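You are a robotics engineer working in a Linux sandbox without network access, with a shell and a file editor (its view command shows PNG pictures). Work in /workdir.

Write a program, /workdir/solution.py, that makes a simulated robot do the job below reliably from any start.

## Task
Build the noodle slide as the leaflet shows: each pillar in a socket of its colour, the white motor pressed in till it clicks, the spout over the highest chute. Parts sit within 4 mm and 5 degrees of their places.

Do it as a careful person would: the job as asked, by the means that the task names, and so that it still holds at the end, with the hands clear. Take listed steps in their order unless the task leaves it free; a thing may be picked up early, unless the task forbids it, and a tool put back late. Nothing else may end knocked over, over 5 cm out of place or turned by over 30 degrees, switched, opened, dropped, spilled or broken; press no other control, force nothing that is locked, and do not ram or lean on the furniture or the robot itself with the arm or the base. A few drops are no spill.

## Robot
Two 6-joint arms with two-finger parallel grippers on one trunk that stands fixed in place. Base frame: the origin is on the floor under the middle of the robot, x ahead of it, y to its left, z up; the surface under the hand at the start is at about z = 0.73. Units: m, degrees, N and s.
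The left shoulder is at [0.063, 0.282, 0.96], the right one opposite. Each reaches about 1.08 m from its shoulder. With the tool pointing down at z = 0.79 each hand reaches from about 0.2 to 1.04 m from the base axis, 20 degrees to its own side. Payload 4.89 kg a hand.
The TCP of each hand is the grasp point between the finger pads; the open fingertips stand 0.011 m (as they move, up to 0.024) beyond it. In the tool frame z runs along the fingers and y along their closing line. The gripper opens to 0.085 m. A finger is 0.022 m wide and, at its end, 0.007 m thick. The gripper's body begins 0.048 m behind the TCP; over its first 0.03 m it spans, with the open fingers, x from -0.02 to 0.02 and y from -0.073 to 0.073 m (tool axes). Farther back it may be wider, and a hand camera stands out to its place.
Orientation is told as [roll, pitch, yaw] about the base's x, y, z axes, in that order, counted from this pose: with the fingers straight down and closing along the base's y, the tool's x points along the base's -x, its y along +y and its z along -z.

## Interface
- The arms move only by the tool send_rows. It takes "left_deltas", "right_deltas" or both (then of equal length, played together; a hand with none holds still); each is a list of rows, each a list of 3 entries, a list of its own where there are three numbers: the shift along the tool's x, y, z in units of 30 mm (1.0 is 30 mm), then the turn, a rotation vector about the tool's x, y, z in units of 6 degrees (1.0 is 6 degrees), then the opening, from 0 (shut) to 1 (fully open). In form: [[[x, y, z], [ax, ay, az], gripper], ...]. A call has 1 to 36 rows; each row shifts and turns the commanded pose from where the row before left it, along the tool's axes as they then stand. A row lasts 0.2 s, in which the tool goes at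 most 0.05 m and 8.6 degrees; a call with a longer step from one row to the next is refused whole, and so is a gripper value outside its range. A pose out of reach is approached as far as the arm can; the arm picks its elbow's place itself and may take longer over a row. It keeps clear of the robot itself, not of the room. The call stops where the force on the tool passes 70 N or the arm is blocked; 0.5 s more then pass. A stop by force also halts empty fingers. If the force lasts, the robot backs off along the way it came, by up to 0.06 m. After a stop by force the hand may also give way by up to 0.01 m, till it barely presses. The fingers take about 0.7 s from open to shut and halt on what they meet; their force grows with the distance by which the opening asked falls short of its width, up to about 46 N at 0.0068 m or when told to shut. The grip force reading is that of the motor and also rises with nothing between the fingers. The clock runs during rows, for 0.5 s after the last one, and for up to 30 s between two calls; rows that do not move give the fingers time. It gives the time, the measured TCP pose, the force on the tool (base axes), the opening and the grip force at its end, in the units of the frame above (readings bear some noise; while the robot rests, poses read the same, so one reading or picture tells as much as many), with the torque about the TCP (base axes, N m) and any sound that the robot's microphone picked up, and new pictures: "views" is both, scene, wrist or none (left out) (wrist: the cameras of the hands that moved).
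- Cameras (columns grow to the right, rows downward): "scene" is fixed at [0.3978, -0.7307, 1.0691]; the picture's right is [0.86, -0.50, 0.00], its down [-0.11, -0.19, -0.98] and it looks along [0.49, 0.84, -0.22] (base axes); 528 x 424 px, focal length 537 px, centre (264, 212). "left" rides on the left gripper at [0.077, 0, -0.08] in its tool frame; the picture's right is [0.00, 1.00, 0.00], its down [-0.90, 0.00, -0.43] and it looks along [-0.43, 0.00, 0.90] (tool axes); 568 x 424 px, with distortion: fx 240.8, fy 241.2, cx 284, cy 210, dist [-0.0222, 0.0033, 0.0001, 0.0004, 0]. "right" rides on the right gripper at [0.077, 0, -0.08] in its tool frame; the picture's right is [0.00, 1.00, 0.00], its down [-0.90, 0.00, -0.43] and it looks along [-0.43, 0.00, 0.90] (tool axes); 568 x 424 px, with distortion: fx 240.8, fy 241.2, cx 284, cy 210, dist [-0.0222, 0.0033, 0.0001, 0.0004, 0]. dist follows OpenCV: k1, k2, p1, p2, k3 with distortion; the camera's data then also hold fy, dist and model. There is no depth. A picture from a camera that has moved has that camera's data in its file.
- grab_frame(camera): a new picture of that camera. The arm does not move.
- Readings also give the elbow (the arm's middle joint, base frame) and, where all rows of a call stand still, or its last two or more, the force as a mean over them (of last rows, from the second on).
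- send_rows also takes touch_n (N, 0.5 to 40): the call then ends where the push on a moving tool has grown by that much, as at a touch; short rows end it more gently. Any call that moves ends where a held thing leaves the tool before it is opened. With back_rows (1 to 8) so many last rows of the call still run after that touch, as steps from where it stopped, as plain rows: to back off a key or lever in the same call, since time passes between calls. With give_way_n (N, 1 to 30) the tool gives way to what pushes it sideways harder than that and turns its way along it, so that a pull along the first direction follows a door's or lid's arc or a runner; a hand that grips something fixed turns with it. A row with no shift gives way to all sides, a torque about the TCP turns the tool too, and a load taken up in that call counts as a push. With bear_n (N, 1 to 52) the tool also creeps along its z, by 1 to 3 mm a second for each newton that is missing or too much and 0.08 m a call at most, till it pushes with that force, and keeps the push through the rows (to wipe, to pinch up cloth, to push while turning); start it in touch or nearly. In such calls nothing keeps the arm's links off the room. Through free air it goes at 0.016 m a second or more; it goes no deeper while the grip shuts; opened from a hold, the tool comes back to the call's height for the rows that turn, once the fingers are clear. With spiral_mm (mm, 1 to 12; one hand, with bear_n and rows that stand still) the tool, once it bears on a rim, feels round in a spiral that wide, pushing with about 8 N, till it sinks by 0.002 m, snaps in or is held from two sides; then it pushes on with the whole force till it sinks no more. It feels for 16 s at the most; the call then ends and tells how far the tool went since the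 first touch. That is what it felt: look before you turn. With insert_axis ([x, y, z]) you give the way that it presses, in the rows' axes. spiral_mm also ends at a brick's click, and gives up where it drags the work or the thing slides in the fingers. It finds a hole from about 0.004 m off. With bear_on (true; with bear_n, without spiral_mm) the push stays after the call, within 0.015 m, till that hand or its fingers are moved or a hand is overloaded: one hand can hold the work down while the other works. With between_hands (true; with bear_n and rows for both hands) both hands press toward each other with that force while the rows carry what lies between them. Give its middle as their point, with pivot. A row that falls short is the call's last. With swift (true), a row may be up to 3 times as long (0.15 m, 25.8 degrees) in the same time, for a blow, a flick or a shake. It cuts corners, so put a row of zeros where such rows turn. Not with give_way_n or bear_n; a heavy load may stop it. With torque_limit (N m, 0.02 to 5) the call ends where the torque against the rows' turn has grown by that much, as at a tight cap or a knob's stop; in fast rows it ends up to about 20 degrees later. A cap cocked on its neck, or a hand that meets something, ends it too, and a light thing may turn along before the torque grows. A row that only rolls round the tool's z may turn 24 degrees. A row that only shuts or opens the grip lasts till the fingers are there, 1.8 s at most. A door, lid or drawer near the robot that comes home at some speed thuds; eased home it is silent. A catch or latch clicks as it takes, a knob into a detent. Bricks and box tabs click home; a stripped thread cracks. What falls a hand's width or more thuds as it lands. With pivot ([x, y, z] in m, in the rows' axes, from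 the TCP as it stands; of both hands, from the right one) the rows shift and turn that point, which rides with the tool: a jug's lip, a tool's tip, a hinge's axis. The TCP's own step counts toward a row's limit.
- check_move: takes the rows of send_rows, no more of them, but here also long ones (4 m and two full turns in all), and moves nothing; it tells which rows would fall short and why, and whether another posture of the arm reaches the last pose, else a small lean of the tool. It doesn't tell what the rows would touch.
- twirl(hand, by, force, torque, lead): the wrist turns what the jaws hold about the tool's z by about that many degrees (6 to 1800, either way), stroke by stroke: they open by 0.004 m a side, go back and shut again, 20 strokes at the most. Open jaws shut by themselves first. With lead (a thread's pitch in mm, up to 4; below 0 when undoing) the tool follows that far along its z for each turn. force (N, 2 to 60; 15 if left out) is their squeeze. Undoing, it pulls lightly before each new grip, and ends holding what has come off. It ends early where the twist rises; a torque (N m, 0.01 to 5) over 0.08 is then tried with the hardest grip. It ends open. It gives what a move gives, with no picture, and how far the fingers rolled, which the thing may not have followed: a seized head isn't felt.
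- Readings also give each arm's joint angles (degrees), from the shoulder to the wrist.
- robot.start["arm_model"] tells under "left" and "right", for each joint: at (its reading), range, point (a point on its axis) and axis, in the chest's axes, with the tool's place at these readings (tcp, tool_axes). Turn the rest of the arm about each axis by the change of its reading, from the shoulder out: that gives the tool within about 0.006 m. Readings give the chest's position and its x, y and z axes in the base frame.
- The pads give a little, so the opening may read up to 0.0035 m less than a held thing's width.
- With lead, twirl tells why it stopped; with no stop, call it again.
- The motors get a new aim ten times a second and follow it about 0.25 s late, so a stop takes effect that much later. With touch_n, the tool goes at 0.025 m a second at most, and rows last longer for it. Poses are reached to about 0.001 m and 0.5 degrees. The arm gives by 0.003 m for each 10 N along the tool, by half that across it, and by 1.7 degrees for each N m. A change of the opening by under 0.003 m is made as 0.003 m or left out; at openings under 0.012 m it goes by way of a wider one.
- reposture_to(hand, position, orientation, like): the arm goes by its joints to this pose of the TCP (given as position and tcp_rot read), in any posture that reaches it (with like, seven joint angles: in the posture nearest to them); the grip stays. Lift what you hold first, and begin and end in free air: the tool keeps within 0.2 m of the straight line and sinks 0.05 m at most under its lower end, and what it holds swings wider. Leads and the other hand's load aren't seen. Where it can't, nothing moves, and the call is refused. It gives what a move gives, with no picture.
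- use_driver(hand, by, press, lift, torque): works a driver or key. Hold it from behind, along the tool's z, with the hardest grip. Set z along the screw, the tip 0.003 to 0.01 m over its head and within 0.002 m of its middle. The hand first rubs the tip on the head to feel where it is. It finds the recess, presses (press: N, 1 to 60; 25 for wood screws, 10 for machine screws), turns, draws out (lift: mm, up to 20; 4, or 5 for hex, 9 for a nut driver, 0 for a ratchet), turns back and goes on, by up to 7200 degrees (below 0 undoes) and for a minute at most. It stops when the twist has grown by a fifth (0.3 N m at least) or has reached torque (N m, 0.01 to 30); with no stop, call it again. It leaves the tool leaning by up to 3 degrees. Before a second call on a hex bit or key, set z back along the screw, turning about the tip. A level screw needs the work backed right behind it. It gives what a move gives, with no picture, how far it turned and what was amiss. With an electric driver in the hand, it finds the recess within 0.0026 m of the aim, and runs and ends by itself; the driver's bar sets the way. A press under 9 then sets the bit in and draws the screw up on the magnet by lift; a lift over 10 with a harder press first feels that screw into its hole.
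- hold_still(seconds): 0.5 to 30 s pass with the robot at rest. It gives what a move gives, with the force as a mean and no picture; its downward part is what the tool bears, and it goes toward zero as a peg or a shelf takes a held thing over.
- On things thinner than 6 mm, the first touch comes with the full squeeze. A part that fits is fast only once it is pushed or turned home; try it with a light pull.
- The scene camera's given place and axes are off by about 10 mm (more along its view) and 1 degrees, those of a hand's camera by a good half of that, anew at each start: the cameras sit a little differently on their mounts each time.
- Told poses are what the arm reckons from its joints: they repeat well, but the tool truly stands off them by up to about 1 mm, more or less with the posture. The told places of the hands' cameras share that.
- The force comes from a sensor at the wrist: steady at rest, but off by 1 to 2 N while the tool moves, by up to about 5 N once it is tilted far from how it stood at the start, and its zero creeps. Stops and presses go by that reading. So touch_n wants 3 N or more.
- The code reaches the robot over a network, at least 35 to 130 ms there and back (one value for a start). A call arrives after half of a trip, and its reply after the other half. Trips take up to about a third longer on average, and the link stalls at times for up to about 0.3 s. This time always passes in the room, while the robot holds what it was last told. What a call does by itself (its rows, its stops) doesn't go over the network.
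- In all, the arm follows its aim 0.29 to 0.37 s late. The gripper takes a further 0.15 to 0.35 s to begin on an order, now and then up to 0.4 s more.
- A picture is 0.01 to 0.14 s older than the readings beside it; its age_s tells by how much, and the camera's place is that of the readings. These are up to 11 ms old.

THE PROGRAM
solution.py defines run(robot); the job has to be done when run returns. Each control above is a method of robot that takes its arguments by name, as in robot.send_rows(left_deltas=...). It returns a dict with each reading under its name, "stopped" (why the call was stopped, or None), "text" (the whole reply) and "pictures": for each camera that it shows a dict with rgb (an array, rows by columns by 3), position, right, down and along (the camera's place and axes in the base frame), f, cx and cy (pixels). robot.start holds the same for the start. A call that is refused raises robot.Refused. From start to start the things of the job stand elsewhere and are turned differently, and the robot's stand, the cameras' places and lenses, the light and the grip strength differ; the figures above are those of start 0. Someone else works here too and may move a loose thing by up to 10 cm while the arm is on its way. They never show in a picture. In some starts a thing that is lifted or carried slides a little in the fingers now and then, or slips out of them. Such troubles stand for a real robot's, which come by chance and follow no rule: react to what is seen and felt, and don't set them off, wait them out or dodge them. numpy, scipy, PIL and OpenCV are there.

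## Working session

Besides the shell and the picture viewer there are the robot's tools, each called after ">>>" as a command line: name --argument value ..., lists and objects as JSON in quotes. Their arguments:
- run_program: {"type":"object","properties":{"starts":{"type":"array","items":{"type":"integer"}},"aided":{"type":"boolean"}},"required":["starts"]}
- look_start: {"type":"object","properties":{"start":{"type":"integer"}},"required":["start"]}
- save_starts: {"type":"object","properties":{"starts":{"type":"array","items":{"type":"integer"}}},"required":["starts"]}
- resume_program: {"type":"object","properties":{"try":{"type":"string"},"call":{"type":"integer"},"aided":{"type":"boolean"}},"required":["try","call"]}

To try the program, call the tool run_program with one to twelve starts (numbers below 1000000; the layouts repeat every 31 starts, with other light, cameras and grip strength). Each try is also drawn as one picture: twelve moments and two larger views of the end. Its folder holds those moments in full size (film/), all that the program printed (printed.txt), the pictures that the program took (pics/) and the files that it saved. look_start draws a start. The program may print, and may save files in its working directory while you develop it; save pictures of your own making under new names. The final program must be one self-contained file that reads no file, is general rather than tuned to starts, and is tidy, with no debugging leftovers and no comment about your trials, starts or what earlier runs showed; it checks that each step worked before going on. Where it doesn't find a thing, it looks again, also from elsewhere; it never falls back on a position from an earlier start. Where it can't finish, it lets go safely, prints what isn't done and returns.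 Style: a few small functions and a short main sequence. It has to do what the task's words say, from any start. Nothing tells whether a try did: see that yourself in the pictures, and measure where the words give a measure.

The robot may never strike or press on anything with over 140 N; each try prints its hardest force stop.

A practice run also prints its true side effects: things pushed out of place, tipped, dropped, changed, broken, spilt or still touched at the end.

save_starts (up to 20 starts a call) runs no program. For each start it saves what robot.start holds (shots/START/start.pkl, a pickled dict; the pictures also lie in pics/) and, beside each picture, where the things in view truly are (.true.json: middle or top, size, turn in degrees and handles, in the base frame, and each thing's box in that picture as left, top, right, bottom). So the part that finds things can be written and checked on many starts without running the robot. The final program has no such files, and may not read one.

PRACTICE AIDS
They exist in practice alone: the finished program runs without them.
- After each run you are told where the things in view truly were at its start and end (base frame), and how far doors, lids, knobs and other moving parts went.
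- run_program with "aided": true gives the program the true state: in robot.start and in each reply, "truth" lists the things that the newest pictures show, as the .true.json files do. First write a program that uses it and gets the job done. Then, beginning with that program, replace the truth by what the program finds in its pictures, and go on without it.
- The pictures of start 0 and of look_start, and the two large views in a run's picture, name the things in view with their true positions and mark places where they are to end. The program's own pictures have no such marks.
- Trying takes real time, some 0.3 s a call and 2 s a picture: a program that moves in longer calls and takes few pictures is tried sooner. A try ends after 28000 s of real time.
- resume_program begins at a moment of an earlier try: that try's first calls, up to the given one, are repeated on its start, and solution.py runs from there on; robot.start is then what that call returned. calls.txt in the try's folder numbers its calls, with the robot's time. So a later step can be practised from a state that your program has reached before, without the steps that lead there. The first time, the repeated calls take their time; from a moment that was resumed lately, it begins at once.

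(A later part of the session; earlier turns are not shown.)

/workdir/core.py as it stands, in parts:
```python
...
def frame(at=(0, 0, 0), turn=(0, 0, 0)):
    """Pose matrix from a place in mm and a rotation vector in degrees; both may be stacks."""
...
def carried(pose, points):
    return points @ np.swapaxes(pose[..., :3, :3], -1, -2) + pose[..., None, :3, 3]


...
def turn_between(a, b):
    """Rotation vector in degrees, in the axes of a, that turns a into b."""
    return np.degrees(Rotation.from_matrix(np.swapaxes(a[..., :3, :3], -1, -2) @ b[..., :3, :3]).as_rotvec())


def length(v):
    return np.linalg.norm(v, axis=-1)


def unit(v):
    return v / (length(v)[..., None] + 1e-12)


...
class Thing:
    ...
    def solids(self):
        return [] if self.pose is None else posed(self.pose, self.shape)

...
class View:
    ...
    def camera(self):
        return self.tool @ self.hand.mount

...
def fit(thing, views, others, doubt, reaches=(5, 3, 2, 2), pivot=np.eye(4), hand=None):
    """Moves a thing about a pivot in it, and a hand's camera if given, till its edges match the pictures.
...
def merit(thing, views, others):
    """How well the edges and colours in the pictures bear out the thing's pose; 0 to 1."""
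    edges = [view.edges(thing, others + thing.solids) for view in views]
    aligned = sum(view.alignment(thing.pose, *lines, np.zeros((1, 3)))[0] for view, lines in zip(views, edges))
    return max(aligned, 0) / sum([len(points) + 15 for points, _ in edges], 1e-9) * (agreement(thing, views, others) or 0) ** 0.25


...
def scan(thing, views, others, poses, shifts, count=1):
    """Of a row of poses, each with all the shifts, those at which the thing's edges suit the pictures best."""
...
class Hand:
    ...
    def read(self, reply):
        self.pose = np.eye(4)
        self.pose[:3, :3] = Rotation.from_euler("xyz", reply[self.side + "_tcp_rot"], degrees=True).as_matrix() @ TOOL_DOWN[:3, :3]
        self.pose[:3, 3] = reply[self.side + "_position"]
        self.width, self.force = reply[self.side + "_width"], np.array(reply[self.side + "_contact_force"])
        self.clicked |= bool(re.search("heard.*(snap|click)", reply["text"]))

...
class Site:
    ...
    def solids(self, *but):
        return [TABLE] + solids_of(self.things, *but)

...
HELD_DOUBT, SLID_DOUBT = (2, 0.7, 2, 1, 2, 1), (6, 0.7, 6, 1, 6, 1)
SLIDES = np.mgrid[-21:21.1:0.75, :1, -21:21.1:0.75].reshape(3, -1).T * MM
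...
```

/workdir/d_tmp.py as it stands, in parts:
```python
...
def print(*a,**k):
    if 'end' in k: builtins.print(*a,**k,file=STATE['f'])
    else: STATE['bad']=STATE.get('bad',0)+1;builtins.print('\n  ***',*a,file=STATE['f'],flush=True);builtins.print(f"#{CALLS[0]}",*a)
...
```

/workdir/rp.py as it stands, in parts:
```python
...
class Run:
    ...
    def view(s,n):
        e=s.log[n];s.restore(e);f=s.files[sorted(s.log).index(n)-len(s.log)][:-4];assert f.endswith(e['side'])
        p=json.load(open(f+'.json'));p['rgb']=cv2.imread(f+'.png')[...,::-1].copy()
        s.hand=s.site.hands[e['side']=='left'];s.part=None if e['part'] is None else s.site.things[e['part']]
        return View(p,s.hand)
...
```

View /workdir/v/a.png

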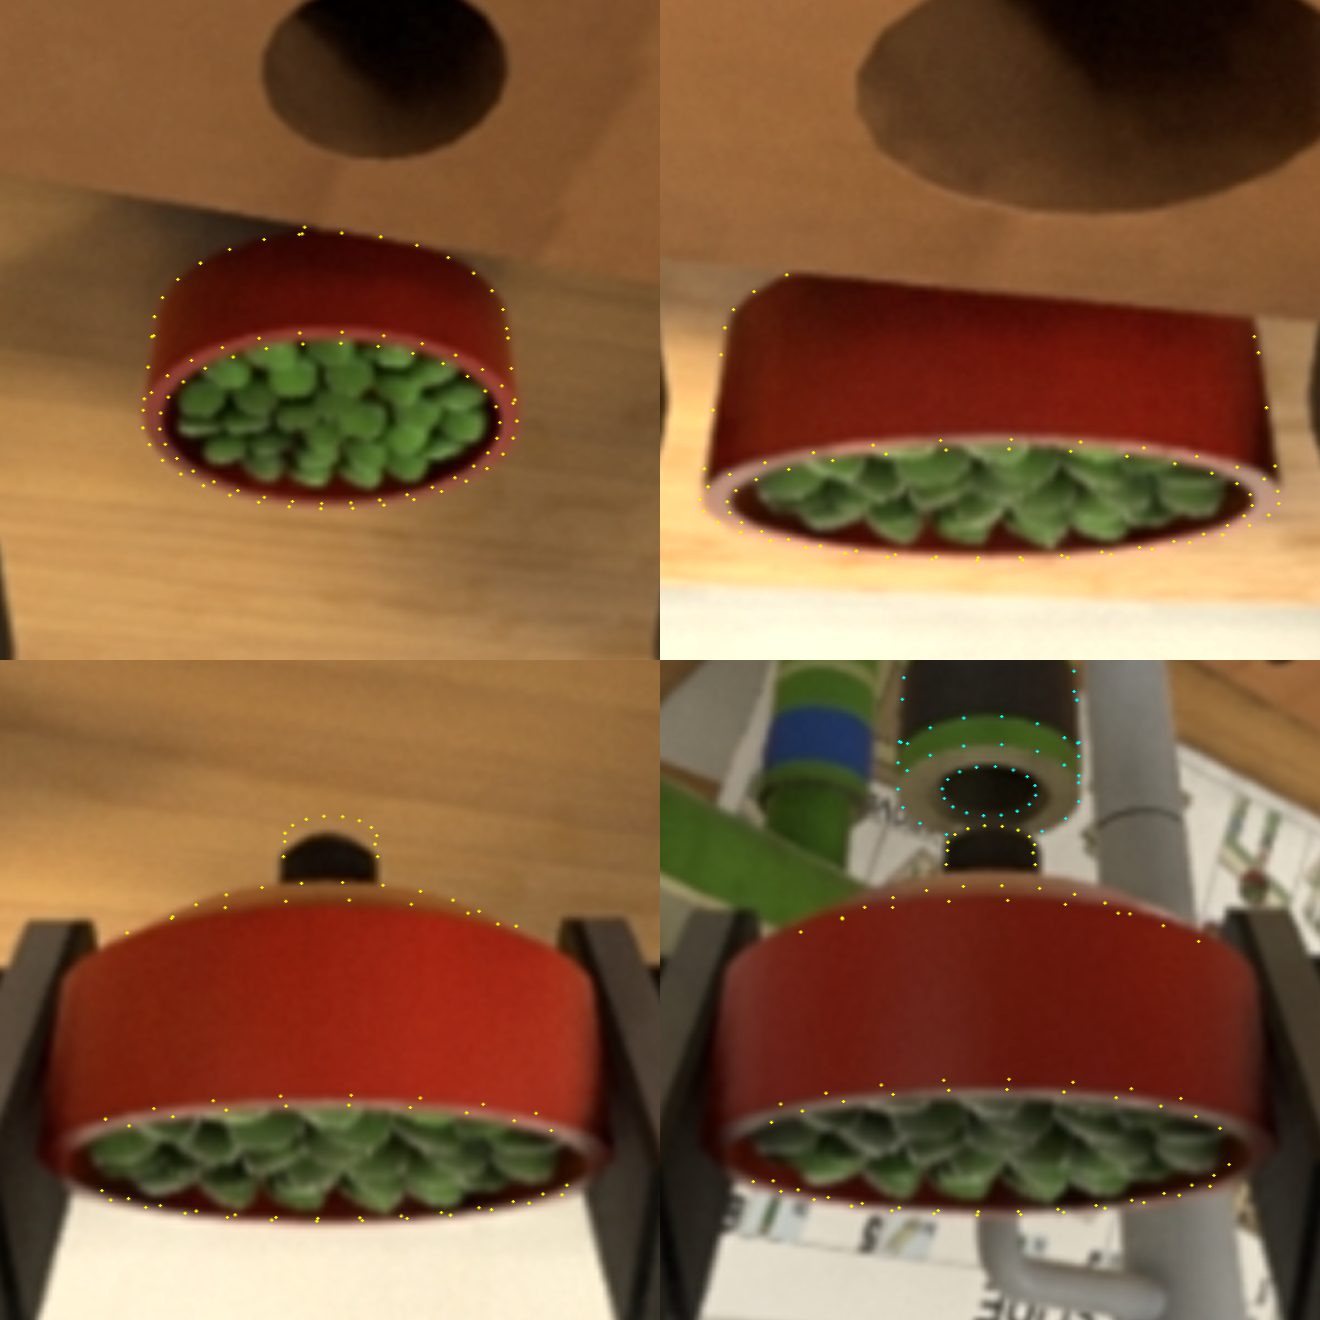

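```bash
cd /workdir; cat src/d_view.py src/e_find.py; cat ld.py | head -40; echo $PYTHONPATH
```

```text
# ---------------------------------------------------------------- pictures and fitting shapes to them

TONE_AXES = np.float32([[1, -1, 0], [0, 1, -1], [1 / 3, 1 / 3, 1 / 3]]).T
COLOURS = {  # mean and spread of log(red / green), log(green / blue) and log brightness, less those of the table
    "wood": ((0.02, 0.04, -0.2), (0.11, 0.18, 0.7)),
    "cream": ((-0.16, -0.07, 0.2), (0.06, 0.14, 0.5)), "white": ((-0.19, -0.33, 0.2), (0.08, 0.13, 0.5)),
    "green": ((-0.42, 0.55, -0.5), (0.17, 0.35, 0.7)), "red": ((0.75, 0, -0.6), (0.25, 0.35, 0.7)),
    "blue": ((-0.55, -0.9, -0.35), (0.2, 0.27, 0.7)), "yellow": ((0, 1.1, -0.3), (0.13, 0.45, 0.7)),
    "black": ((-0.14, -0.25, -1.1), (0.12, 0.2, 0.45)), "white in daylight": ((-0.25, -0.62, 0.2), (0.08, 0.15, 0.5))}
TABLE_SPOTS = np.mgrid[0.6:1.05:0.015, -0.45:0.55:0.015, TABLE_Z:TABLE_Z + 0.01].reshape(3, -1).T
SURVEY_VIEWS = 9
GRAIN = 0.04


class View:
    """A picture of a hand camera, freed of distortion, with the hand's own fingers masked."""

    def __init__(self, picture, hand):
        self.hand, self.tool = hand, hand.pose
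        self.focal = np.array([picture["f"], picture["fy"]])
        self.centre = np.array([picture["cx"], picture["cy"]]) - 0.5
        self.lens = np.vstack([np.c_[np.diag(self.focal), self.centre], UP])
        self.rgb = cv2.GaussianBlur(cv2.undistort(picture["rgb"], self.lens, np.array(picture["dist"])), (0, 0), 0.5)
        self.open = self.unhidden(hand_hull(hand.width))
        self.colours, self.grain = self.classify(), self.directions()

    def unhidden(self, hull):
        """Marks the pixels that look past the hand."""
        height, width = self.rgb.shape[:2]
        pixels = np.mgrid[1.5:width:4, 1.5:height:4].T
        rays = unit(np.dstack([(pixels - self.centre) / self.focal, np.ones(pixels.shape[:2])]))
        hull = hull[hull[:, 0] < 0.04]
        centres = carried(np.linalg.inv(self.hand.mount), hull[:, :3])
        hidden = (rays @ centres.T > np.sqrt(length(centres) ** 2 - (hull[:, 3] + 0.0015) ** 2)).any(-1)
        return np.pad(cv2.resize(np.uint8(~hidden), (width, height))[4:-4, 4:-4], 4)

    def classify(self):
        """For each colour of the kit, how likely each pixel shows it, judged against the wood of the table."""
        tones = np.log(self.rgb + np.float32(6)) @ TONE_AXES
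        table = self.sample(self.open, self.project(TABLE_SPOTS)[0]) > 0
        self.hand.tints.append(self.sample(tones, self.project(TABLE_SPOTS[table])[0]))
        tones[..., :2] -= np.median(np.vstack(self.hand.tints[:SURVEY_VIEWS]), 0)[:2]
        light = np.where(self.open, tones[..., 2], np.median(tones[self.open > 0, 2]))
        light = cv2.medianBlur((40 * light[::4, ::4]).astype(np.uint8), 41)
        tones[..., 2] -= cv2.resize(light, self.open.shape[::-1]) / np.float32(40)
        odds = {name: np.exp(-0.5 * (((tones - np.float32(mean)) / np.float32(spread)) ** 2) @ np.ones(3, np.float32))
                for name, (mean, spread) in COLOURS.items()}
        total = sum(odds.values()) + 0.02
        shares = {name: value / total for name, value in odds.items()}
        smooth = cv2.GaussianBlur(tones[..., 2], (0, 0), 0.8)
        shares["rim"] = cv2.blur(np.minimum(cv2.morphologyEx(smooth, cv2.MORPH_GRADIENT, np.ones((3, 3))) / 0.3, 1) ** 2, (3, 3))
        shares["white"] += shares.pop("white in daylight")
        shares["paper"] = shares["white"] + shares["cream"]
        shares["brown"] = (shares["wood"] + shares["black"]) * np.clip(-tones[..., 2] / 0.5, 0, 1)
        return {name: (255 * share).astype(np.uint8) for name, share in shares.items()}

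    def directions(self):
        """Cosine and sine of twice the direction across each pixel's edge, scaled down where that is faint."""
        tones = cv2.GaussianBlur(np.log(self.rgb + np.float32(10)) @ TONE_AXES, (0, 0), 0.7)
        dx, dy = (cv2.Sobel(tones, -1, *order, scale=1 / 8) for order in ((1, 0), (0, 1)))
        xx, yy, xy = ((a * b) @ np.ones(3, np.float32) for a, b in ((dx, dx), (dy, dy), (dx, dy)))
        return (np.dstack([xx - yy, 2 * xy]) * (127 * self.open / (xx + yy + GRAIN ** 2))[..., None]).astype(np.int8)

    @property
    def camera(self):
        return self.tool @ self.hand.mount

    def project(self, points):
        camera = self.camera
        local = (points - camera[:3, 3]) @ camera[:3, :3]
        depth = np.maximum(local[..., 2], 1e-3)
        return local[..., :2] / depth[..., None] * self.focal + self.centre, depth

    @staticmethod
    def sample(image, pixels):
        column, row = (np.clip(pixels[..., i] + 0.5, 0, image.shape[1 - i] - 1).astype(int) for i in (0, 1))
        return image[row, column]

    def edges(self, thing, solids, anywhere=False):
        """Points and tangents, in the thing's frame, of its unhidden edges: those in the picture, or anywhere."""
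        eye = self.camera[:3, 3]
        points, tangents = thing.outline(carried(np.linalg.inv(thing.pose), eye)[0])
        rays = carried(thing.pose, points) - eye
        inside = (self.sample(self.open, self.project(rays + eye)[0]) > 0) | anywhere
        points, tangents, rays = points[inside], tangents[inside], rays[inside]
        aside = 0.0004 * unit(np.cross(rays, tangents @ thing.pose[:3, :3].T))
        free = np.maximum(*(cast(eye, unit(rays + step), solids)[0] for step in (aside, -aside))) > length(rays) - 0.0012
        return points[free], tangents[free]

    def alignment(self, pose, points, tangents, shifts):
        """For each shift of a pose, the sum of how well the picture's grain runs along the edges that it carries."""
        placed = carried(pose, points)
        along = self.project(carried(pose, points + MM * tangents))[0] - self.project(placed)[0]
        doubled = 2 * np.arctan2(along[:, 1], along[:, 0])
        grain = self.sample(self.grain, self.project(placed + shifts[:, None])[0])
        return -(grain[..., 0] @ np.cos(doubled) + grain[..., 1] @ np.sin(doubled)) / 127

    def contrast(self, pixels, normals, reach):
        """Steps along the normals, and the change of colour at each."""
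        steps = np.arange(-reach - 1, reach + 1.1, 0.5)
        across = pixels[:, None] + steps[:, None] * normals[:, None]
        spots = (across + np.array([-1.0, 0.0, 1.0])[:, None, None, None] * (normals[:, None, ::-1] * (1, -1))).astype(np.float32)
        profile = sum(cv2.remap(self.rgb, spot, None, cv2.INTER_LINEAR, borderMode=cv2.BORDER_REPLICATE) / 3 for spot in spots) + 10
        change = (profile[:, 2:] - profile[:, :-2]) / profile.mean(1, keepdims=True)
        return steps[1:-1], length(change - 0.5 * change.mean(2, keepdims=True))

    def match(self, points, tangents, reach):
        """For edge points: how far the picture's edge lies off (px), how sure that is, and px per m of shift."""
        pixels = self.project(points)[0]
        normals = unit(self.project(points + 1e-4 * tangents)[0] - pixels)[:, ::-1] * (1, -1)
        pull = np.stack([((self.project(points + 1e-5 * axis)[0] - pixels) * normals).sum(1) for axis in np.eye(3)], 1) / 1e-5
        steps, change = self.contrast(pixels, normals, reach)
        peaks = (change[:, 1:-1] >= change[:, 2:]) & (change[:, 1:-1] > change[:, :-2])
        likely = common_shift(normals, change, reach) if reach > 3 else 0
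        worth = peaks * np.sqrt(change[:, 1:-1]) * np.exp(-1.4 * ((steps[1:-1] - likely) / min(reach, 3)) ** 2)
        best = worth.argmax(1) + 1
        before, at, after = (change[np.arange(len(best)), best + k] for k in (-1, 0, 1))
        off = steps[best] + np.clip(0.25 * (before - after) / np.minimum(before - 2 * at + after, -1e-9), -0.5, 0.5)
        return off, peaks.any(1) * np.clip((at - 0.02) / 0.06, 0, 1), pull


def common_shift(normals, change, reach):
    """The shift in the picture that suits all edge points best, told along their normals."""
    shifts = np.mgrid[-reach:reach + 1, -reach:reach + 1].reshape(2, -1).T
    shifts = shifts[length(shifts) <= reach]
    along = normals @ shifts.T
    votes = np.take_along_axis(np.minimum(change, 0.2), np.rint(2 * (along + reach + 0.5)).astype(int), 1).sum(0)
    return along[:, [np.argmax(votes * np.exp(-0.15 * (length(shifts) / reach) ** 2))]]


def levers(pose, points, pull):
    """How edges move in the picture per mm of shift and per degree of turn about the axes of a pose."""
    points, pull = (points - pose[:3, 3]) @ pose[:3, :3], pull @ pose[:3, :3]
    return np.c_[pull * MM, np.radians(np.cross(points, pull))]


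def robust_step(slopes, misses, trust, doubt, moved, scale):
    """The change of parameters that best explains the misses, given their doubt and how far they have moved."""
    step, prior = np.zeros(len(doubt)), (EDGE_NOISE / doubt) ** 2
    for _ in range(6):
        weighted = slopes.T * trust / (1 + ((misses - slopes @ step) / scale) ** 2)
        step = np.linalg.solve(weighted @ slopes + np.diag(prior), weighted @ misses - prior * moved)
    return step


EDGE_NOISE = 1.0
MOUNT_DOUBT = (6, 6, 6, 0.8, 0.8, 0.8)


def fit(thing, views, others, doubt, reaches=(5, 3, 2, 2), pivot=np.eye(4), hand=None):
    """Moves a thing about a pivot in it, and a hand's camera if given, till its edges match the pictures.

    Returns the share of its edges that the pictures bear out."""
    doubt = np.array(tuple(doubt) + (MOUNT_DOUBT if hand else ()), float) + 1e-3
    moved = np.zeros(len(doubt))
    for index, reach in enumerate(reaches):
        if index % 2 == 0:
            sights = [(view, *view.edges(thing, others + thing.solids)) for view in views]
        terms = []
        for view, points, tangents in sights:
            if len(points):
                points = carried(thing.pose, points)
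                off, trust, pull = view.match(points, tangents @ thing.pose[:3, :3].T, reach)
                slopes = np.c_[levers(thing.pose @ pivot, points, pull), -levers(view.camera, points, pull)]
                terms.append((slopes[:, :len(doubt)], off, trust))
        if not terms:
            return 0.0
        slopes, off, trust = (np.concatenate(column) for column in zip(*terms))
        step = robust_step(slopes, off, trust, doubt, moved, 0.25 * min(reach, 6))
        moved += step
        thing.pose = thing.pose @ pivot @ frame(step[:3], step[3:6]) @ np.linalg.inv(pivot)
        if hand:
            hand.mount = hand.mount @ frame(step[6:9], step[9:])
    return (trust * np.exp(-((off - slopes @ step) / 0.9) ** 2)).sum() / (len(off) + 10)


# ---------------------------------------------------------------- finding things

CELL, MAP_CORNER, MAP_SHAPE, MAP_RIM = 0.004, np.array([0.35, -0.75]), (225, 400), 70
FOUND = 0.18
LEVELS, FALLEN_DOUBT, FALLEN_HANDICAP = (0, 12, 26, 42), (8,) * 6, 0.08


def solids_of(things, *but):
    return [solid for thing in things if thing not in but for solid in thing.solids]


def agreement(thing, views, others):
    """How well the pictures show the thing's colours where they should; 0 to 1, or None if it is not in sight."""
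    if not thing.swatches:
        return 1.0
    solids = thing.solids + others
    points = carried(thing.pose, np.vstack([rows[:60, 0] for rows in thing.swatches.values()]))
    seen = {colour: [] for colour in thing.swatches}
    for view in views:
        eye, pixels = view.camera[:3, 3], view.project(points)[0]
        reach, index = cast(eye, unit(points - eye), solids)
        shown = (reach < FAR) & (index < len(thing.shape)) & (view.sample(view.open, pixels) > 0)
        colours = np.array([solid.colour for solid in solids])[index]
        for colour in seen:
            seen[colour] += list(view.sample(view.colours[colour], pixels[shown & (colours == colour)]) / 255)
    shares = [np.mean(values) + 0.01 for values in seen.values() if len(values) > 4]
    return np.exp(np.mean(np.log(shares))) if shares else None


class ColourMap:
    """Level slices of space, telling how well the pictures agree on a colour there that no known thing explains."""

    def __init__(self, views, known):
        self.views, self.slices = views, {}
        hulls = [corners(solid) for solid in known if solid.role != "paint" and solid.colour not in ("wood", "board")]
        self.free = [view.open.copy() for view in views]
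        for view, free in zip(views, self.free):
            for hull in hulls:
                pixels, depth = view.project(hull)
                if depth.min() > 0.02:
                    outline = cv2.convexHull(np.rint(pixels).astype(np.int32))
                    cv2.polylines(cv2.fillConvexPoly(free, outline, 0), [outline], True, 0, 2)

    def slice(self, colour, level):
        if (colour, level) not in self.slices:
            total, count = np.zeros(MAP_SHAPE, np.float32), np.full(MAP_SHAPE, 1.5, np.float32)
            plane = np.array([[0, CELL, MAP_CORNER[0]], [CELL, 0, MAP_CORNER[1]], [0, 0, level * CELL], [0, 0, 1]])
            for view, free in zip(self.views, self.free):
                warp = view.lens @ np.linalg.inv(view.camera)[:3] @ plane
                ahead = np.add.outer(np.arange(MAP_SHAPE[0]) * warp[2, 1], np.arange(MAP_SHAPE[1]) * warp[2, 0]) + warp[2, 2] > 0.05
                seen, value = (cv2.warpPerspective(image, warp, MAP_SHAPE[::-1], flags=cv2.WARP_INVERSE_MAP)
                               for image in (free, view.colours[colour]))
                count += seen * ahead
                total += seen * ahead * value
            self.slices[colour, level] = np.pad(total / count / 255, MAP_RIM, "edge")
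        return self.slices[colour, level]

    def likeness(self, thing, pose):
        """For each cell, how much it looks as if the thing, turned and raised as in the pose, had its middle there."""
        factors = []
        for colour, rows in thing.swatches.items():
            points = carried(pose, rows[rows[:, 1] @ pose[2, :3] > 0.6, 0][:24]) - carried(pose, thing.middle) * (1, 1, 0)
            if len(points) > 2:
                cells = np.rint(points / CELL).astype(int) + (MAP_RIM, MAP_RIM, 0)
                factors.append(sum(self.slice(colour, z)[x:x + MAP_SHAPE[0], y:y + MAP_SHAPE[1]] for x, y, z in cells) / len(cells))
        score = np.prod(factors, 0) ** (1 / len(factors))
        return score - 0.85 * cv2.blur(score, (int(1.5 * thing.size / CELL) | 1,) * 2)

    def candidates(self, thing, rest, levels, count):
        """The likeliest poses of the thing when it rests in this way at one of the levels (mm), best first."""
        found = []
        upright = thing.round and abs(rest[2, 2]) > 0.99
        turns = spins(1 if upright else int(np.clip(thing.size / 0.002, 16, 60)))
        for turn, level in itertools.product(turns[angle(turns[:, :3, 0], RING[0]) <= thing.leeway], levels):
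            pose = shifted(turn @ rest, (TABLE_Z + level * MM) * UP)
            score = self.likeness(thing, pose)
            peaks = np.argwhere((score == cv2.dilate(score, np.ones((7, 7)))) & (score > max(0.01, 0.25 * score.max())))
            for cell in peaks[np.argsort(-score[tuple(peaks.T)])[:count]]:
                shift = MAP_CORNER + cell * CELL - carried(pose, thing.middle)[0, :2]
                found.append((score[tuple(cell)], shifted(pose, (*shift, 0))))
        return [pose for _, pose in sorted(found, key=lambda pair: -pair[0])]


def merit(thing, views, others):
    """How well the edges and colours in the pictures bear out the thing's pose; 0 to 1."""
    edges = [view.edges(thing, others + thing.solids) for view in views]
    aligned = sum(view.alignment(thing.pose, *lines, np.zeros((1, 3)))[0] for view, lines in zip(views, edges))
    return max(aligned, 0) / sum([len(points) + 15 for points, _ in edges], 1e-9) * (agreement(thing, views, others) or 0) ** 0.25


def in_sight(thing, views, others):
    """Whether the pictures show enough of the thing's place to judge by."""
    edges = sum(len(view.edges(thing, others + thing.solids)[0]) for view in views)
    return edges > 50 and agreement(thing, views, others) is not None


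def settle(thing, views, others, doubt, reaches=(6, 4, 2, 2)):
    """Fits the thing about its middle, in the base's axes. Returns the merit of that."""
    pivot = np.eye(4)
    pivot[:3, :3], pivot[:3, 3] = thing.pose[:3, :3].T, thing.middle
    fit(thing, views, others, doubt, reaches, pivot)
    return merit(thing, views, others)


def scan(thing, views, others, poses, shifts, count=1):
    """Of a row of poses, each with all the shifts, those at which the thing's edges suit the pictures best."""
    scores, peaks = np.zeros((len(poses), len(shifts))), []
    for view in views:
        points, tangents = (rows[::len(rows) // 120 + 1] for rows in view.edges(thing, others + thing.solids, anywhere=True))
        scores += [view.alignment(pose, points, tangents, shifts) for pose in poses]
    for _ in range(count):
        best, shift = np.unravel_index(scores.argmax(), scores.shape)
        peaks.append(shifted(poses[best], shifts[shift]))
        scores[max(best - 2, 0):best + 3, length(shifts - shifts[shift]) < 0.004] = -np.inf
    return peaks


def nudge(thing, views, others):
    """Slides and turns the thing a little on the table, to where its edges suit the pictures best."""
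    steps = [0] if thing.round and thing.pose[2, 2] > 0.99 else np.arange(-4, 5) * np.degrees(0.003 / thing.size)
    poses = shifted(frame(turn=np.outer(steps, UP)) @ shifted(thing.pose, -thing.centre), thing.centre)
    thing.pose, = scan(thing, views, others, poses, np.mgrid[-20:21:2, -20:21:2, :1].reshape(3, -1).T * MM)


def facing(views, thing, others, count=6):
    """The views that show a thing best."""
    points = carried(thing.pose, thing.points[::len(thing.points) // 12])

    def clarity(view):
        eye, (pixels, depth) = view.camera[:3, 3], view.project(points)
        shown = view.sample(view.open, pixels) * (cast(eye, unit(points - eye), [TABLE] + others)[0] > length(points - eye) - 0.01)
        return np.mean((0.1 + shown) / depth / (1 + (length(pixels - view.centre) / 250) ** 4))
    return sorted(views, key=clarity, reverse=True)[:count]


def distinct(thing, poses, others, count):
    """The first of the poses that differ from one another and leave the others their room."""
    kept, places = [], []
    for pose in poses:
        marks = carried(pose, thing.middle + thing.size * np.array([0 * UP, UP, (not thing.round, 0, 0)]))
        if len(kept) < count and all(length(marks - old).max() > 0.01 + 0.2 * thing.size for old in places):
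            if distance(marks[0], others) > 0.004:
                kept.append(pose)
                places.append(marks)
    return kept


def search(things, views, others, fallen=False, least=FOUND):
    """Looks all over the pictures for things of one kind, and gives a pose to each one that it finds."""
    for thing in things:
        known = others + solids_of(things)
        colours, best = ColourMap(views, known), (least, None)
        ways = [(rest, [0], 14 if thing.size < 0.07 else 6, thing.doubt, 0) for rest in thing.rests]
        ways += [(fall, LEVELS, 3, FALLEN_DOUBT, FALLEN_HANDICAP) for fall in thing.falls if fallen]
        guesses = [(pose, doubt, handicap) for rest, levels, tries, doubt, handicap in ways
                   for pose in distinct(thing, colours.candidates(thing, rest, levels, tries), known, tries)]
        for thing.pose, doubt, handicap in guesses + [(thing.last_seen, thing.doubt, 0)] * (thing.last_seen is not None):
            clear = facing(views, thing, known)
            nudge(thing, clear, known)
            score = settle(thing, clear, known, doubt) - handicap
            if score > best[0] and distance(thing.centre, known) > 0.004:
                best = score, thing.pose
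        thing.merit, thing.pose = best


def find_rack(rack, feet, views, others):
    """Puts the rack where most of its holes lie under the feet of the parts and its edges show best."""
    holes, options = np.array([place for place, _ in rack.holes]) * (MM, MM, 0), {}
    for (a, b), (p, q) in itertools.product(itertools.combinations(feet, 2), itertools.permutations(holes, 2)):
        if abs(length((b - a)[:2]) - length(q - p)) < 0.005:
            pose = frame(turn=np.degrees(np.arctan2(*(b - a)[1::-1]) - np.arctan2(*(q - p)[1::-1])) * UP)
            pose = shifted(pose, ((a + b) / 2 - carried(pose, (p + q) / 2)[0]) * (1, 1, 0) + TABLE_Z * UP)
            misses = length((carried(pose, holes)[:, None] - feet)[..., :2])
            key = tuple(np.where(misses.min(0) < 0.008, misses.argmin(0), -1))
            options[key] = min(options.get(key, (np.inf,)), (np.minimum(misses.min(0), 0.008).sum(), pose), key=lambda pair: pair[0])
    best = FOUND, None
    likely = [pose for _, pose in sorted(options.values(), key=lambda pair: pair[0])[:6]]
    for rack.pose in likely + [rack.last_seen] * (rack.last_seen is not None):
        score = settle(rack, facing(views, rack, others, 8), others, rack.doubt)
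        best = max(best, (score, rack.pose), key=lambda pair: pair[0])
    rack.merit, rack.pose = best
import glob,pickle,json,numpy as np,cv2
def survey(k):
    f=sorted(glob.glob(f'/workdir/runs/*_start{k}/survey.pkl'))[-1];return pickle.load(open(f,'rb'))
def have(): return sorted({int(f.split('_start')[1].split('/')[0]) for f in glob.glob('/workdir/runs/*_start*/survey.pkl')})
def sheet(ims,cols,name='/workdir/v/a.png',scale=1):
    ims=[cv2.resize(i[...,::-1],None,fx=scale,fy=scale,interpolation=cv2.INTER_AREA if scale<1 else cv2.INTER_CUBIC) for i in ims]
    while len(ims)%cols: ims.append(ims[0]*0)
    cv2.imwrite(name,np.vstack([np.hstack(ims[i:i+cols]) for i in range(0,len(ims),cols)]))
```

```bash
cd /workdir; for f in runs/02[0-3]*/log.txt runs/019*/log.txt; do awk -v f=$f '/^#[0-9]+ /{name=$3} {n=split($0,a," "); for(i=1;i<=n;i++) if(a[i] ~ /^SLID/) printf "%s %s %s\n", f, name, a[i]}' $f; done | sed 's/runs\///; s/\/log.txt//' | awk '{k=$1" "$2; s[k]=s[k]" "$3} END{for(k in s) print k, s[k]}' | sort -k2,2 -k1,1 | sed 's/SLID//g' | cut -c1-220
```

```text
019_start25 black  #458:49/3.3/0.1d
021_start45 blue  #295:65/18.7/-0.4d
021_start74 blue  #327:67/27.7/-0.1d #329:24/5.0/-12.5d #331:25/10.3/-9.0d #334:58/19.1/-9.7d
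022_start73 blue  #293:61/22.2/-0.2d
019_start43 chute  #242:47/8.8/2.4d
021_start57 chute  #169:36/3.0/-0.3d
021_start59 chute  #250:49/8.6/6.3d #318:50/5.2/1.8d
022_start63 chute  #273:43/4.4/1.2d
022_start71 chute  #218:47/3.5/-0.9d
023_start136 chute  #330:42/3.3/0.6d
023_start72 chute  #369:50/3.2/-2.0d
023_start75 chute  #394:40/4.0/2.2d
023_start96 chute  #149:43/6.3/-2.0d #352:54/3.6/-1.4d
023_start85 dish  #575:68/6.4/-0.8d #589:61/3.4/0.5d #592:67/5.8/-1.5d #604:68/3.3/1.2d
020_start36 motor  #194:44/9.2/-12.4d #203:41/4.7/5.6d
021_start45 motor  #71:53/5.5/-0.1d
022_start63 motor  #77:52/4.6/-1.6d
022_start71 motor  #71:67/13.8/0.2d
019_start43 red  #143:53/0.5/-2.4d
019_start61 red  #106:54/9.1/3.2d
021_start45 red  #103:59/6.2/3.9d
021_start74 red  #147:52/0.7/-2.6d
023_start136 red  #151:55/12.9/9.8d
023_start85 red  #148:61/4.6/2.4d
019_start43 riser  #413:59/19.6/1.1d
021_start57 riser  #444:47/1.7/-2.2d
021_start59 riser  #427:57/4.9/2.5d
022_start63 riser  #361:60/27.0/-0.5d
022_start65 riser  #453:44/2.4/-2.7d
023_start72 riser  #432:59/3.7/-2.0d
023_start75 riser  #440:49/3.1/2.9d
019_start21 spout  #450:38/1.8/2.6d #477:53/4.5/2.3d
019_start25 spout  #435:50/2.1/3.0d
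019_start43 spout  #457:48/1.5/-2.8d #641:44/0.8/-2.3d
021_start57 spout  #486:56/0.6/-2.3d
021_start74 spout  #480:44/0.7/-3.3d
021_start92 spout  #659:47/1.4/-2.1d
022_start70 spout  #486:36/11.2/7.4d #488:36/13.1/-8.0d
023_start85 spout  #504:42/9.5/6.0d #507:42/9.1/-6.7d #530:45/2.0/-3.2d
021_start74 white  #265:66/19.2/-0.4d
022_start63 white  #248:64/17.2/-0.2d
019_start43 yellow  #217:44/6.1/1.4d
022_start105 yellow  #199:55/9.8/-0.2d
022_start71 yellow  #192:63/11.5/-0.4d
022_start73 yellow  #193:58/28.2/-0.2d
```

```bash
cd /workdir; cat > t65.py <<'E'
"""all hold checks with slides: world direction, merit gain, truth"""
from rp import *
import re,os
def hyps(site,hand,view):
    part, others = hand.held, site.solids(hand.held)
    pitched = hand.pose @ frame(turn=np.outer(np.arange(-12, 13), (0, 1, 0))) @ part.local
    slid = scan(part, [view], [], pitched, SLIDES @ hand.pose[:3, :3].T, 4)
    found = []
    for pose, doubt in [(part.pose, HELD_DOUBT)] + [(pose, SLID_DOUBT) for pose in slid]:
        part.pose = pose
        fit(part, [view], others, doubt, (4, 3, 2, 2), np.linalg.inv(part.local))
        found.append((merit(part, [view], others), part.pose))
    return found
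for d in sorted(glob.glob('runs/02[1-3]_*')):
    txt=open(d+'/log.txt').read();ns=[int(n) for n in re.findall(r'SLID#(\d+)',txt)]
    if not ns: continue
    R=Run(os.path.basename(d))
    for n in ns:
        v=R.view(n);t=R.hand.held
        if t is None: continue
        p0=t.pose;c0=t.centre;F=hyps(R.site,R.hand,v);m,p=max(F[1:],key=lambda q:q[0])
        cen=lambda P:carried(P,t.middle)[0]
        g=carried(np.linalg.inv(p0),R.hand.pose[:3,3])[0]
        dv=(carried(p,g)[0]-carried(p0,g)[0])*1e3;ray=unit(c0-v.camera[:3,3])
        tr=[np.array(x['centre']) for x in R.log[n]['truth'] or [] if t.name.split()[0] in x['name']]
        tr=[x for x in tr if length(x-c0)<.04]
        e='' if not tr else 'true err asis %.1f slid %.1f'%(length(cen(F[0][1])-tr[0])*1e3,length(cen(p)-tr[0])*1e3)
        print(d[5:],n,R.log[n]['fn'],t.name[:6],'m %.2f>%.2f'%(F[0][0],m),'dz %.1f dh %.1f ray %.1f rot %.1f'%(dv[2],length(dv[:2]),dv@ray,length(turn_between(p0,p))),'asis rot %.1f'%length(turn_between(p0,F[0][1])),e,flush=True)
E
time python t65.py | sort -k4,4 -s
```

```text
021_start45 295 take blue p m 0.20>0.65 dz -18.7 dh 0.7 ray 12.3 rot 0.4 asis rot 0.7 true err asis 19.3 slid 1.6
021_start74 327 take blue p m 0.18>0.67 dz -27.7 dh 0.4 ray 15.9 rot 0.1 asis rot 0.1 true err asis 29.2 slid 0.7
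021_start74 329 line_up blue p m 0.06>0.24 dz -5.0 dh 0.5 ray 3.6 rot 12.5 asis rot 0.6 true err asis 23.7 slid 3.7
021_start74 331 line_up blue p m 0.10>0.25 dz -8.6 dh 5.7 ray 10.3 rot 9.0 asis rot 0.5 true err asis 23.2 slid 12.6
021_start74 334 line_up blue p m 0.39>0.58 dz 8.9 dh 17.0 ray -16.7 rot 9.7 asis rot 0.9 true err asis 11.7 slid 0.8
022_start73 293 lift blue p m 0.19>0.61 dz -22.2 dh 0.6 ray 20.7 rot 0.3 asis rot 1.4 true err asis 23.6 slid 1.7
021_start57 169 line_up chute m 0.36>0.41 dz -3.8 dh 0.1 ray 3.0 rot 0.9 asis rot 0.4 true err asis 1.6 slid 0.8
021_start59 250 line_up chute m 0.23>0.49 dz -8.6 dh 0.1 ray 6.6 rot 6.3 asis rot 0.5 true err asis 8.8 slid 0.9
021_start59 318 line_up chute m 0.35>0.50 dz -5.2 dh 0.0 ray 4.0 rot 1.8 asis rot 0.6 true err asis 6.4 slid 1.2
022_start63 273 line_up chute m 0.29>0.43 dz -4.4 dh 0.1 ray 3.4 rot 1.3 asis rot 0.8 true err asis 5.7 slid 0.8
022_start71 218 line_up chute m 0.47>0.47 dz -3.6 dh 0.1 ray 2.8 rot 0.9 asis rot 0.9 true err asis 1.0 slid 1.0
023_start136 330 line_up chute m 0.25>0.42 dz -3.3 dh 0.1 ray 2.0 rot 0.6 asis rot 0.7 true err asis 1.7 slid 0.4
023_start72 369 line_up chute m 0.38>0.50 dz -3.2 dh 0.3 ray 2.2 rot 2.0 asis rot 0.8 true err asis 2.3 slid 0.5
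023_start75 394 line_up chute m 0.40>0.40 dz -4.2 dh 1.0 ray 3.2 rot 2.4 asis rot 2.2 true err asis 0.7 slid 0.8
023_start96 149 line_up chute m 0.15>0.43 dz -6.3 dh 0.2 ray 5.0 rot 2.0 asis rot 0.4 true err asis 6.8 slid 1.6
023_start96 352 line_up chute m 0.34>0.54 dz -3.6 dh 0.4 ray 2.5 rot 1.4 asis rot 0.7 true err asis 3.4 slid 0.8
023_start85 575 lift dish m 0.62>0.68 dz -1.0 dh 6.3 ray 6.3 rot 0.8 asis rot 0.2 
023_start85 589 line_up dish m 0.61>0.66 dz -0.8 dh 1.2 ray 1.4 rot 1.2 asis rot 0.6 
023_start85 592 line_up dish m 0.59>0.67 dz -1.5 dh 5.6 ray 5.8 rot 1.5 asis rot 0.2 
023_start85 604 look dish m 0.67>0.68 dz 2.8 dh 1.7 ray -3.2 rot 1.2 asis rot 0.9 
021_start45 71 line_up motor m 0.33>0.53 dz -5.5 dh 0.1 ray 4.3 rot 0.2 asis rot 1.6 
022_start63 77 line_up motor m 0.33>0.52 dz -4.6 dh 0.0 ray 3.6 rot 1.6 asis rot 2.9 
022_start71 71 lift motor m 0.30>0.67 dz -13.8 dh 0.2 ray 8.5 rot 0.2 asis rot 0.1 
021_start45 103 line_up red pi m 0.48>0.59 dz -1.8 dh 5.9 ray 6.1 rot 3.9 asis rot 0.7 true err asis 1.3 slid 5.4
021_start74 147 take red pi m 0.52>0.56 dz -1.2 dh 7.4 ray 7.4 rot 1.7 asis rot 2.6 true err asis 1.6 slid 5.2
023_start136 151 line_up red pi m 0.48>0.55 dz -3.2 dh 12.5 ray 12.8 rot 9.8 asis rot 0.4 true err asis 1.7 slid 8.1
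023_start85 148 lift red pi m 0.53>0.61 dz -1.2 dh 4.5 ray 4.6 rot 2.4 asis rot 1.7 true err asis 0.8 slid 3.3
021_start57 444 line_up riser m 0.40>0.47 dz -1.7 dh 0.0 ray -0.3 rot 2.2 asis rot 0.2 true err asis 2.0 slid 2.3
021_start59 427 take riser m 0.49>0.57 dz -1.7 dh 4.5 ray 4.5 rot 2.5 asis rot 0.3 true err asis 1.6 slid 4.0
022_start63 361 lift riser m 0.23>0.60 dz -27.0 dh 0.4 ray 16.2 rot 0.5 asis rot 0.5 true err asis 27.4 slid 1.4
022_start65 453 line_up riser m 0.28>0.44 dz 0.6 dh 2.3 ray -1.9 rot 2.7 asis rot 0.3 true err asis 2.2 slid 2.1
023_start72 432 line_up riser m 0.40>0.59 dz -3.7 dh 0.7 ray 2.0 rot 2.0 asis rot 0.7 true err asis 4.5 slid 1.5
023_start75 440 line_up riser m 0.39>0.49 dz -1.4 dh 2.8 ray 3.0 rot 3.0 asis rot 0.2 true err asis 0.8 slid 2.4
021_start57 486 take spout m 0.56>0.55 dz -0.2 dh 0.6 ray 0.2 rot 2.6 asis rot 2.4 
021_start74 480 line_up spout m 0.44>0.43 dz -0.3 dh 1.4 ray 0.4 rot 5.0 asis rot 3.4 
021_start92 659 take spout m 0.36>0.47 dz 0.6 dh 1.3 ray -1.2 rot 2.1 asis rot 0.3 
022_start70 486 lift spout m 0.28>0.36 dz 8.2 dh 7.6 ray -11.2 rot 7.5 asis rot 1.0 
022_start70 488 line_up spout m 0.27>0.36 dz -7.0 dh 11.1 ray 13.0 rot 8.0 asis rot 0.7 
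023_start85 504 line_up spout m 0.36>0.42 dz -1.2 dh 9.5 ray 9.4 rot 6.0 asis rot 0.3 
023_start85 507 line_up spout m 0.27>0.42 dz -1.0 dh 9.0 ray -8.8 rot 6.7 asis rot 0.8 
023_start85 530 lift spout m 0.15>0.45 dz 0.2 dh 2.0 ray 1.6 rot 3.3 asis rot 0.7 
021_start74 265 take white  m 0.22>0.66 dz -19.2 dh 0.3 ray 16.3 rot 0.7 asis rot 0.8 true err asis 19.3 slid 0.6
022_start63 248 lift white  m 0.23>0.64 dz -17.2 dh 0.5 ray 14.5 rot 0.3 asis rot 1.6 true err asis 19.0 slid 1.8
022_start105 199 lift yellow m 0.11>0.55 dz -9.8 dh 0.4 ray 6.5 rot 0.5 asis rot 0.6 true err asis 10.7 slid 0.8
022_start71 192 lift yellow m 0.20>0.63 dz -11.5 dh 0.1 ray 9.3 rot 0.4 asis rot 1.8 true err asis 9.9 slid 1.1
022_start73 193 line_up yellow m 0.18>0.58 dz -28.2 dh 0.5 ray 23.3 rot 0.5 asis rot 0.3 true err asis 30.6 slid 2.1
real	0m41.942s
user	0m41.075s
sys	0m0.293s
```

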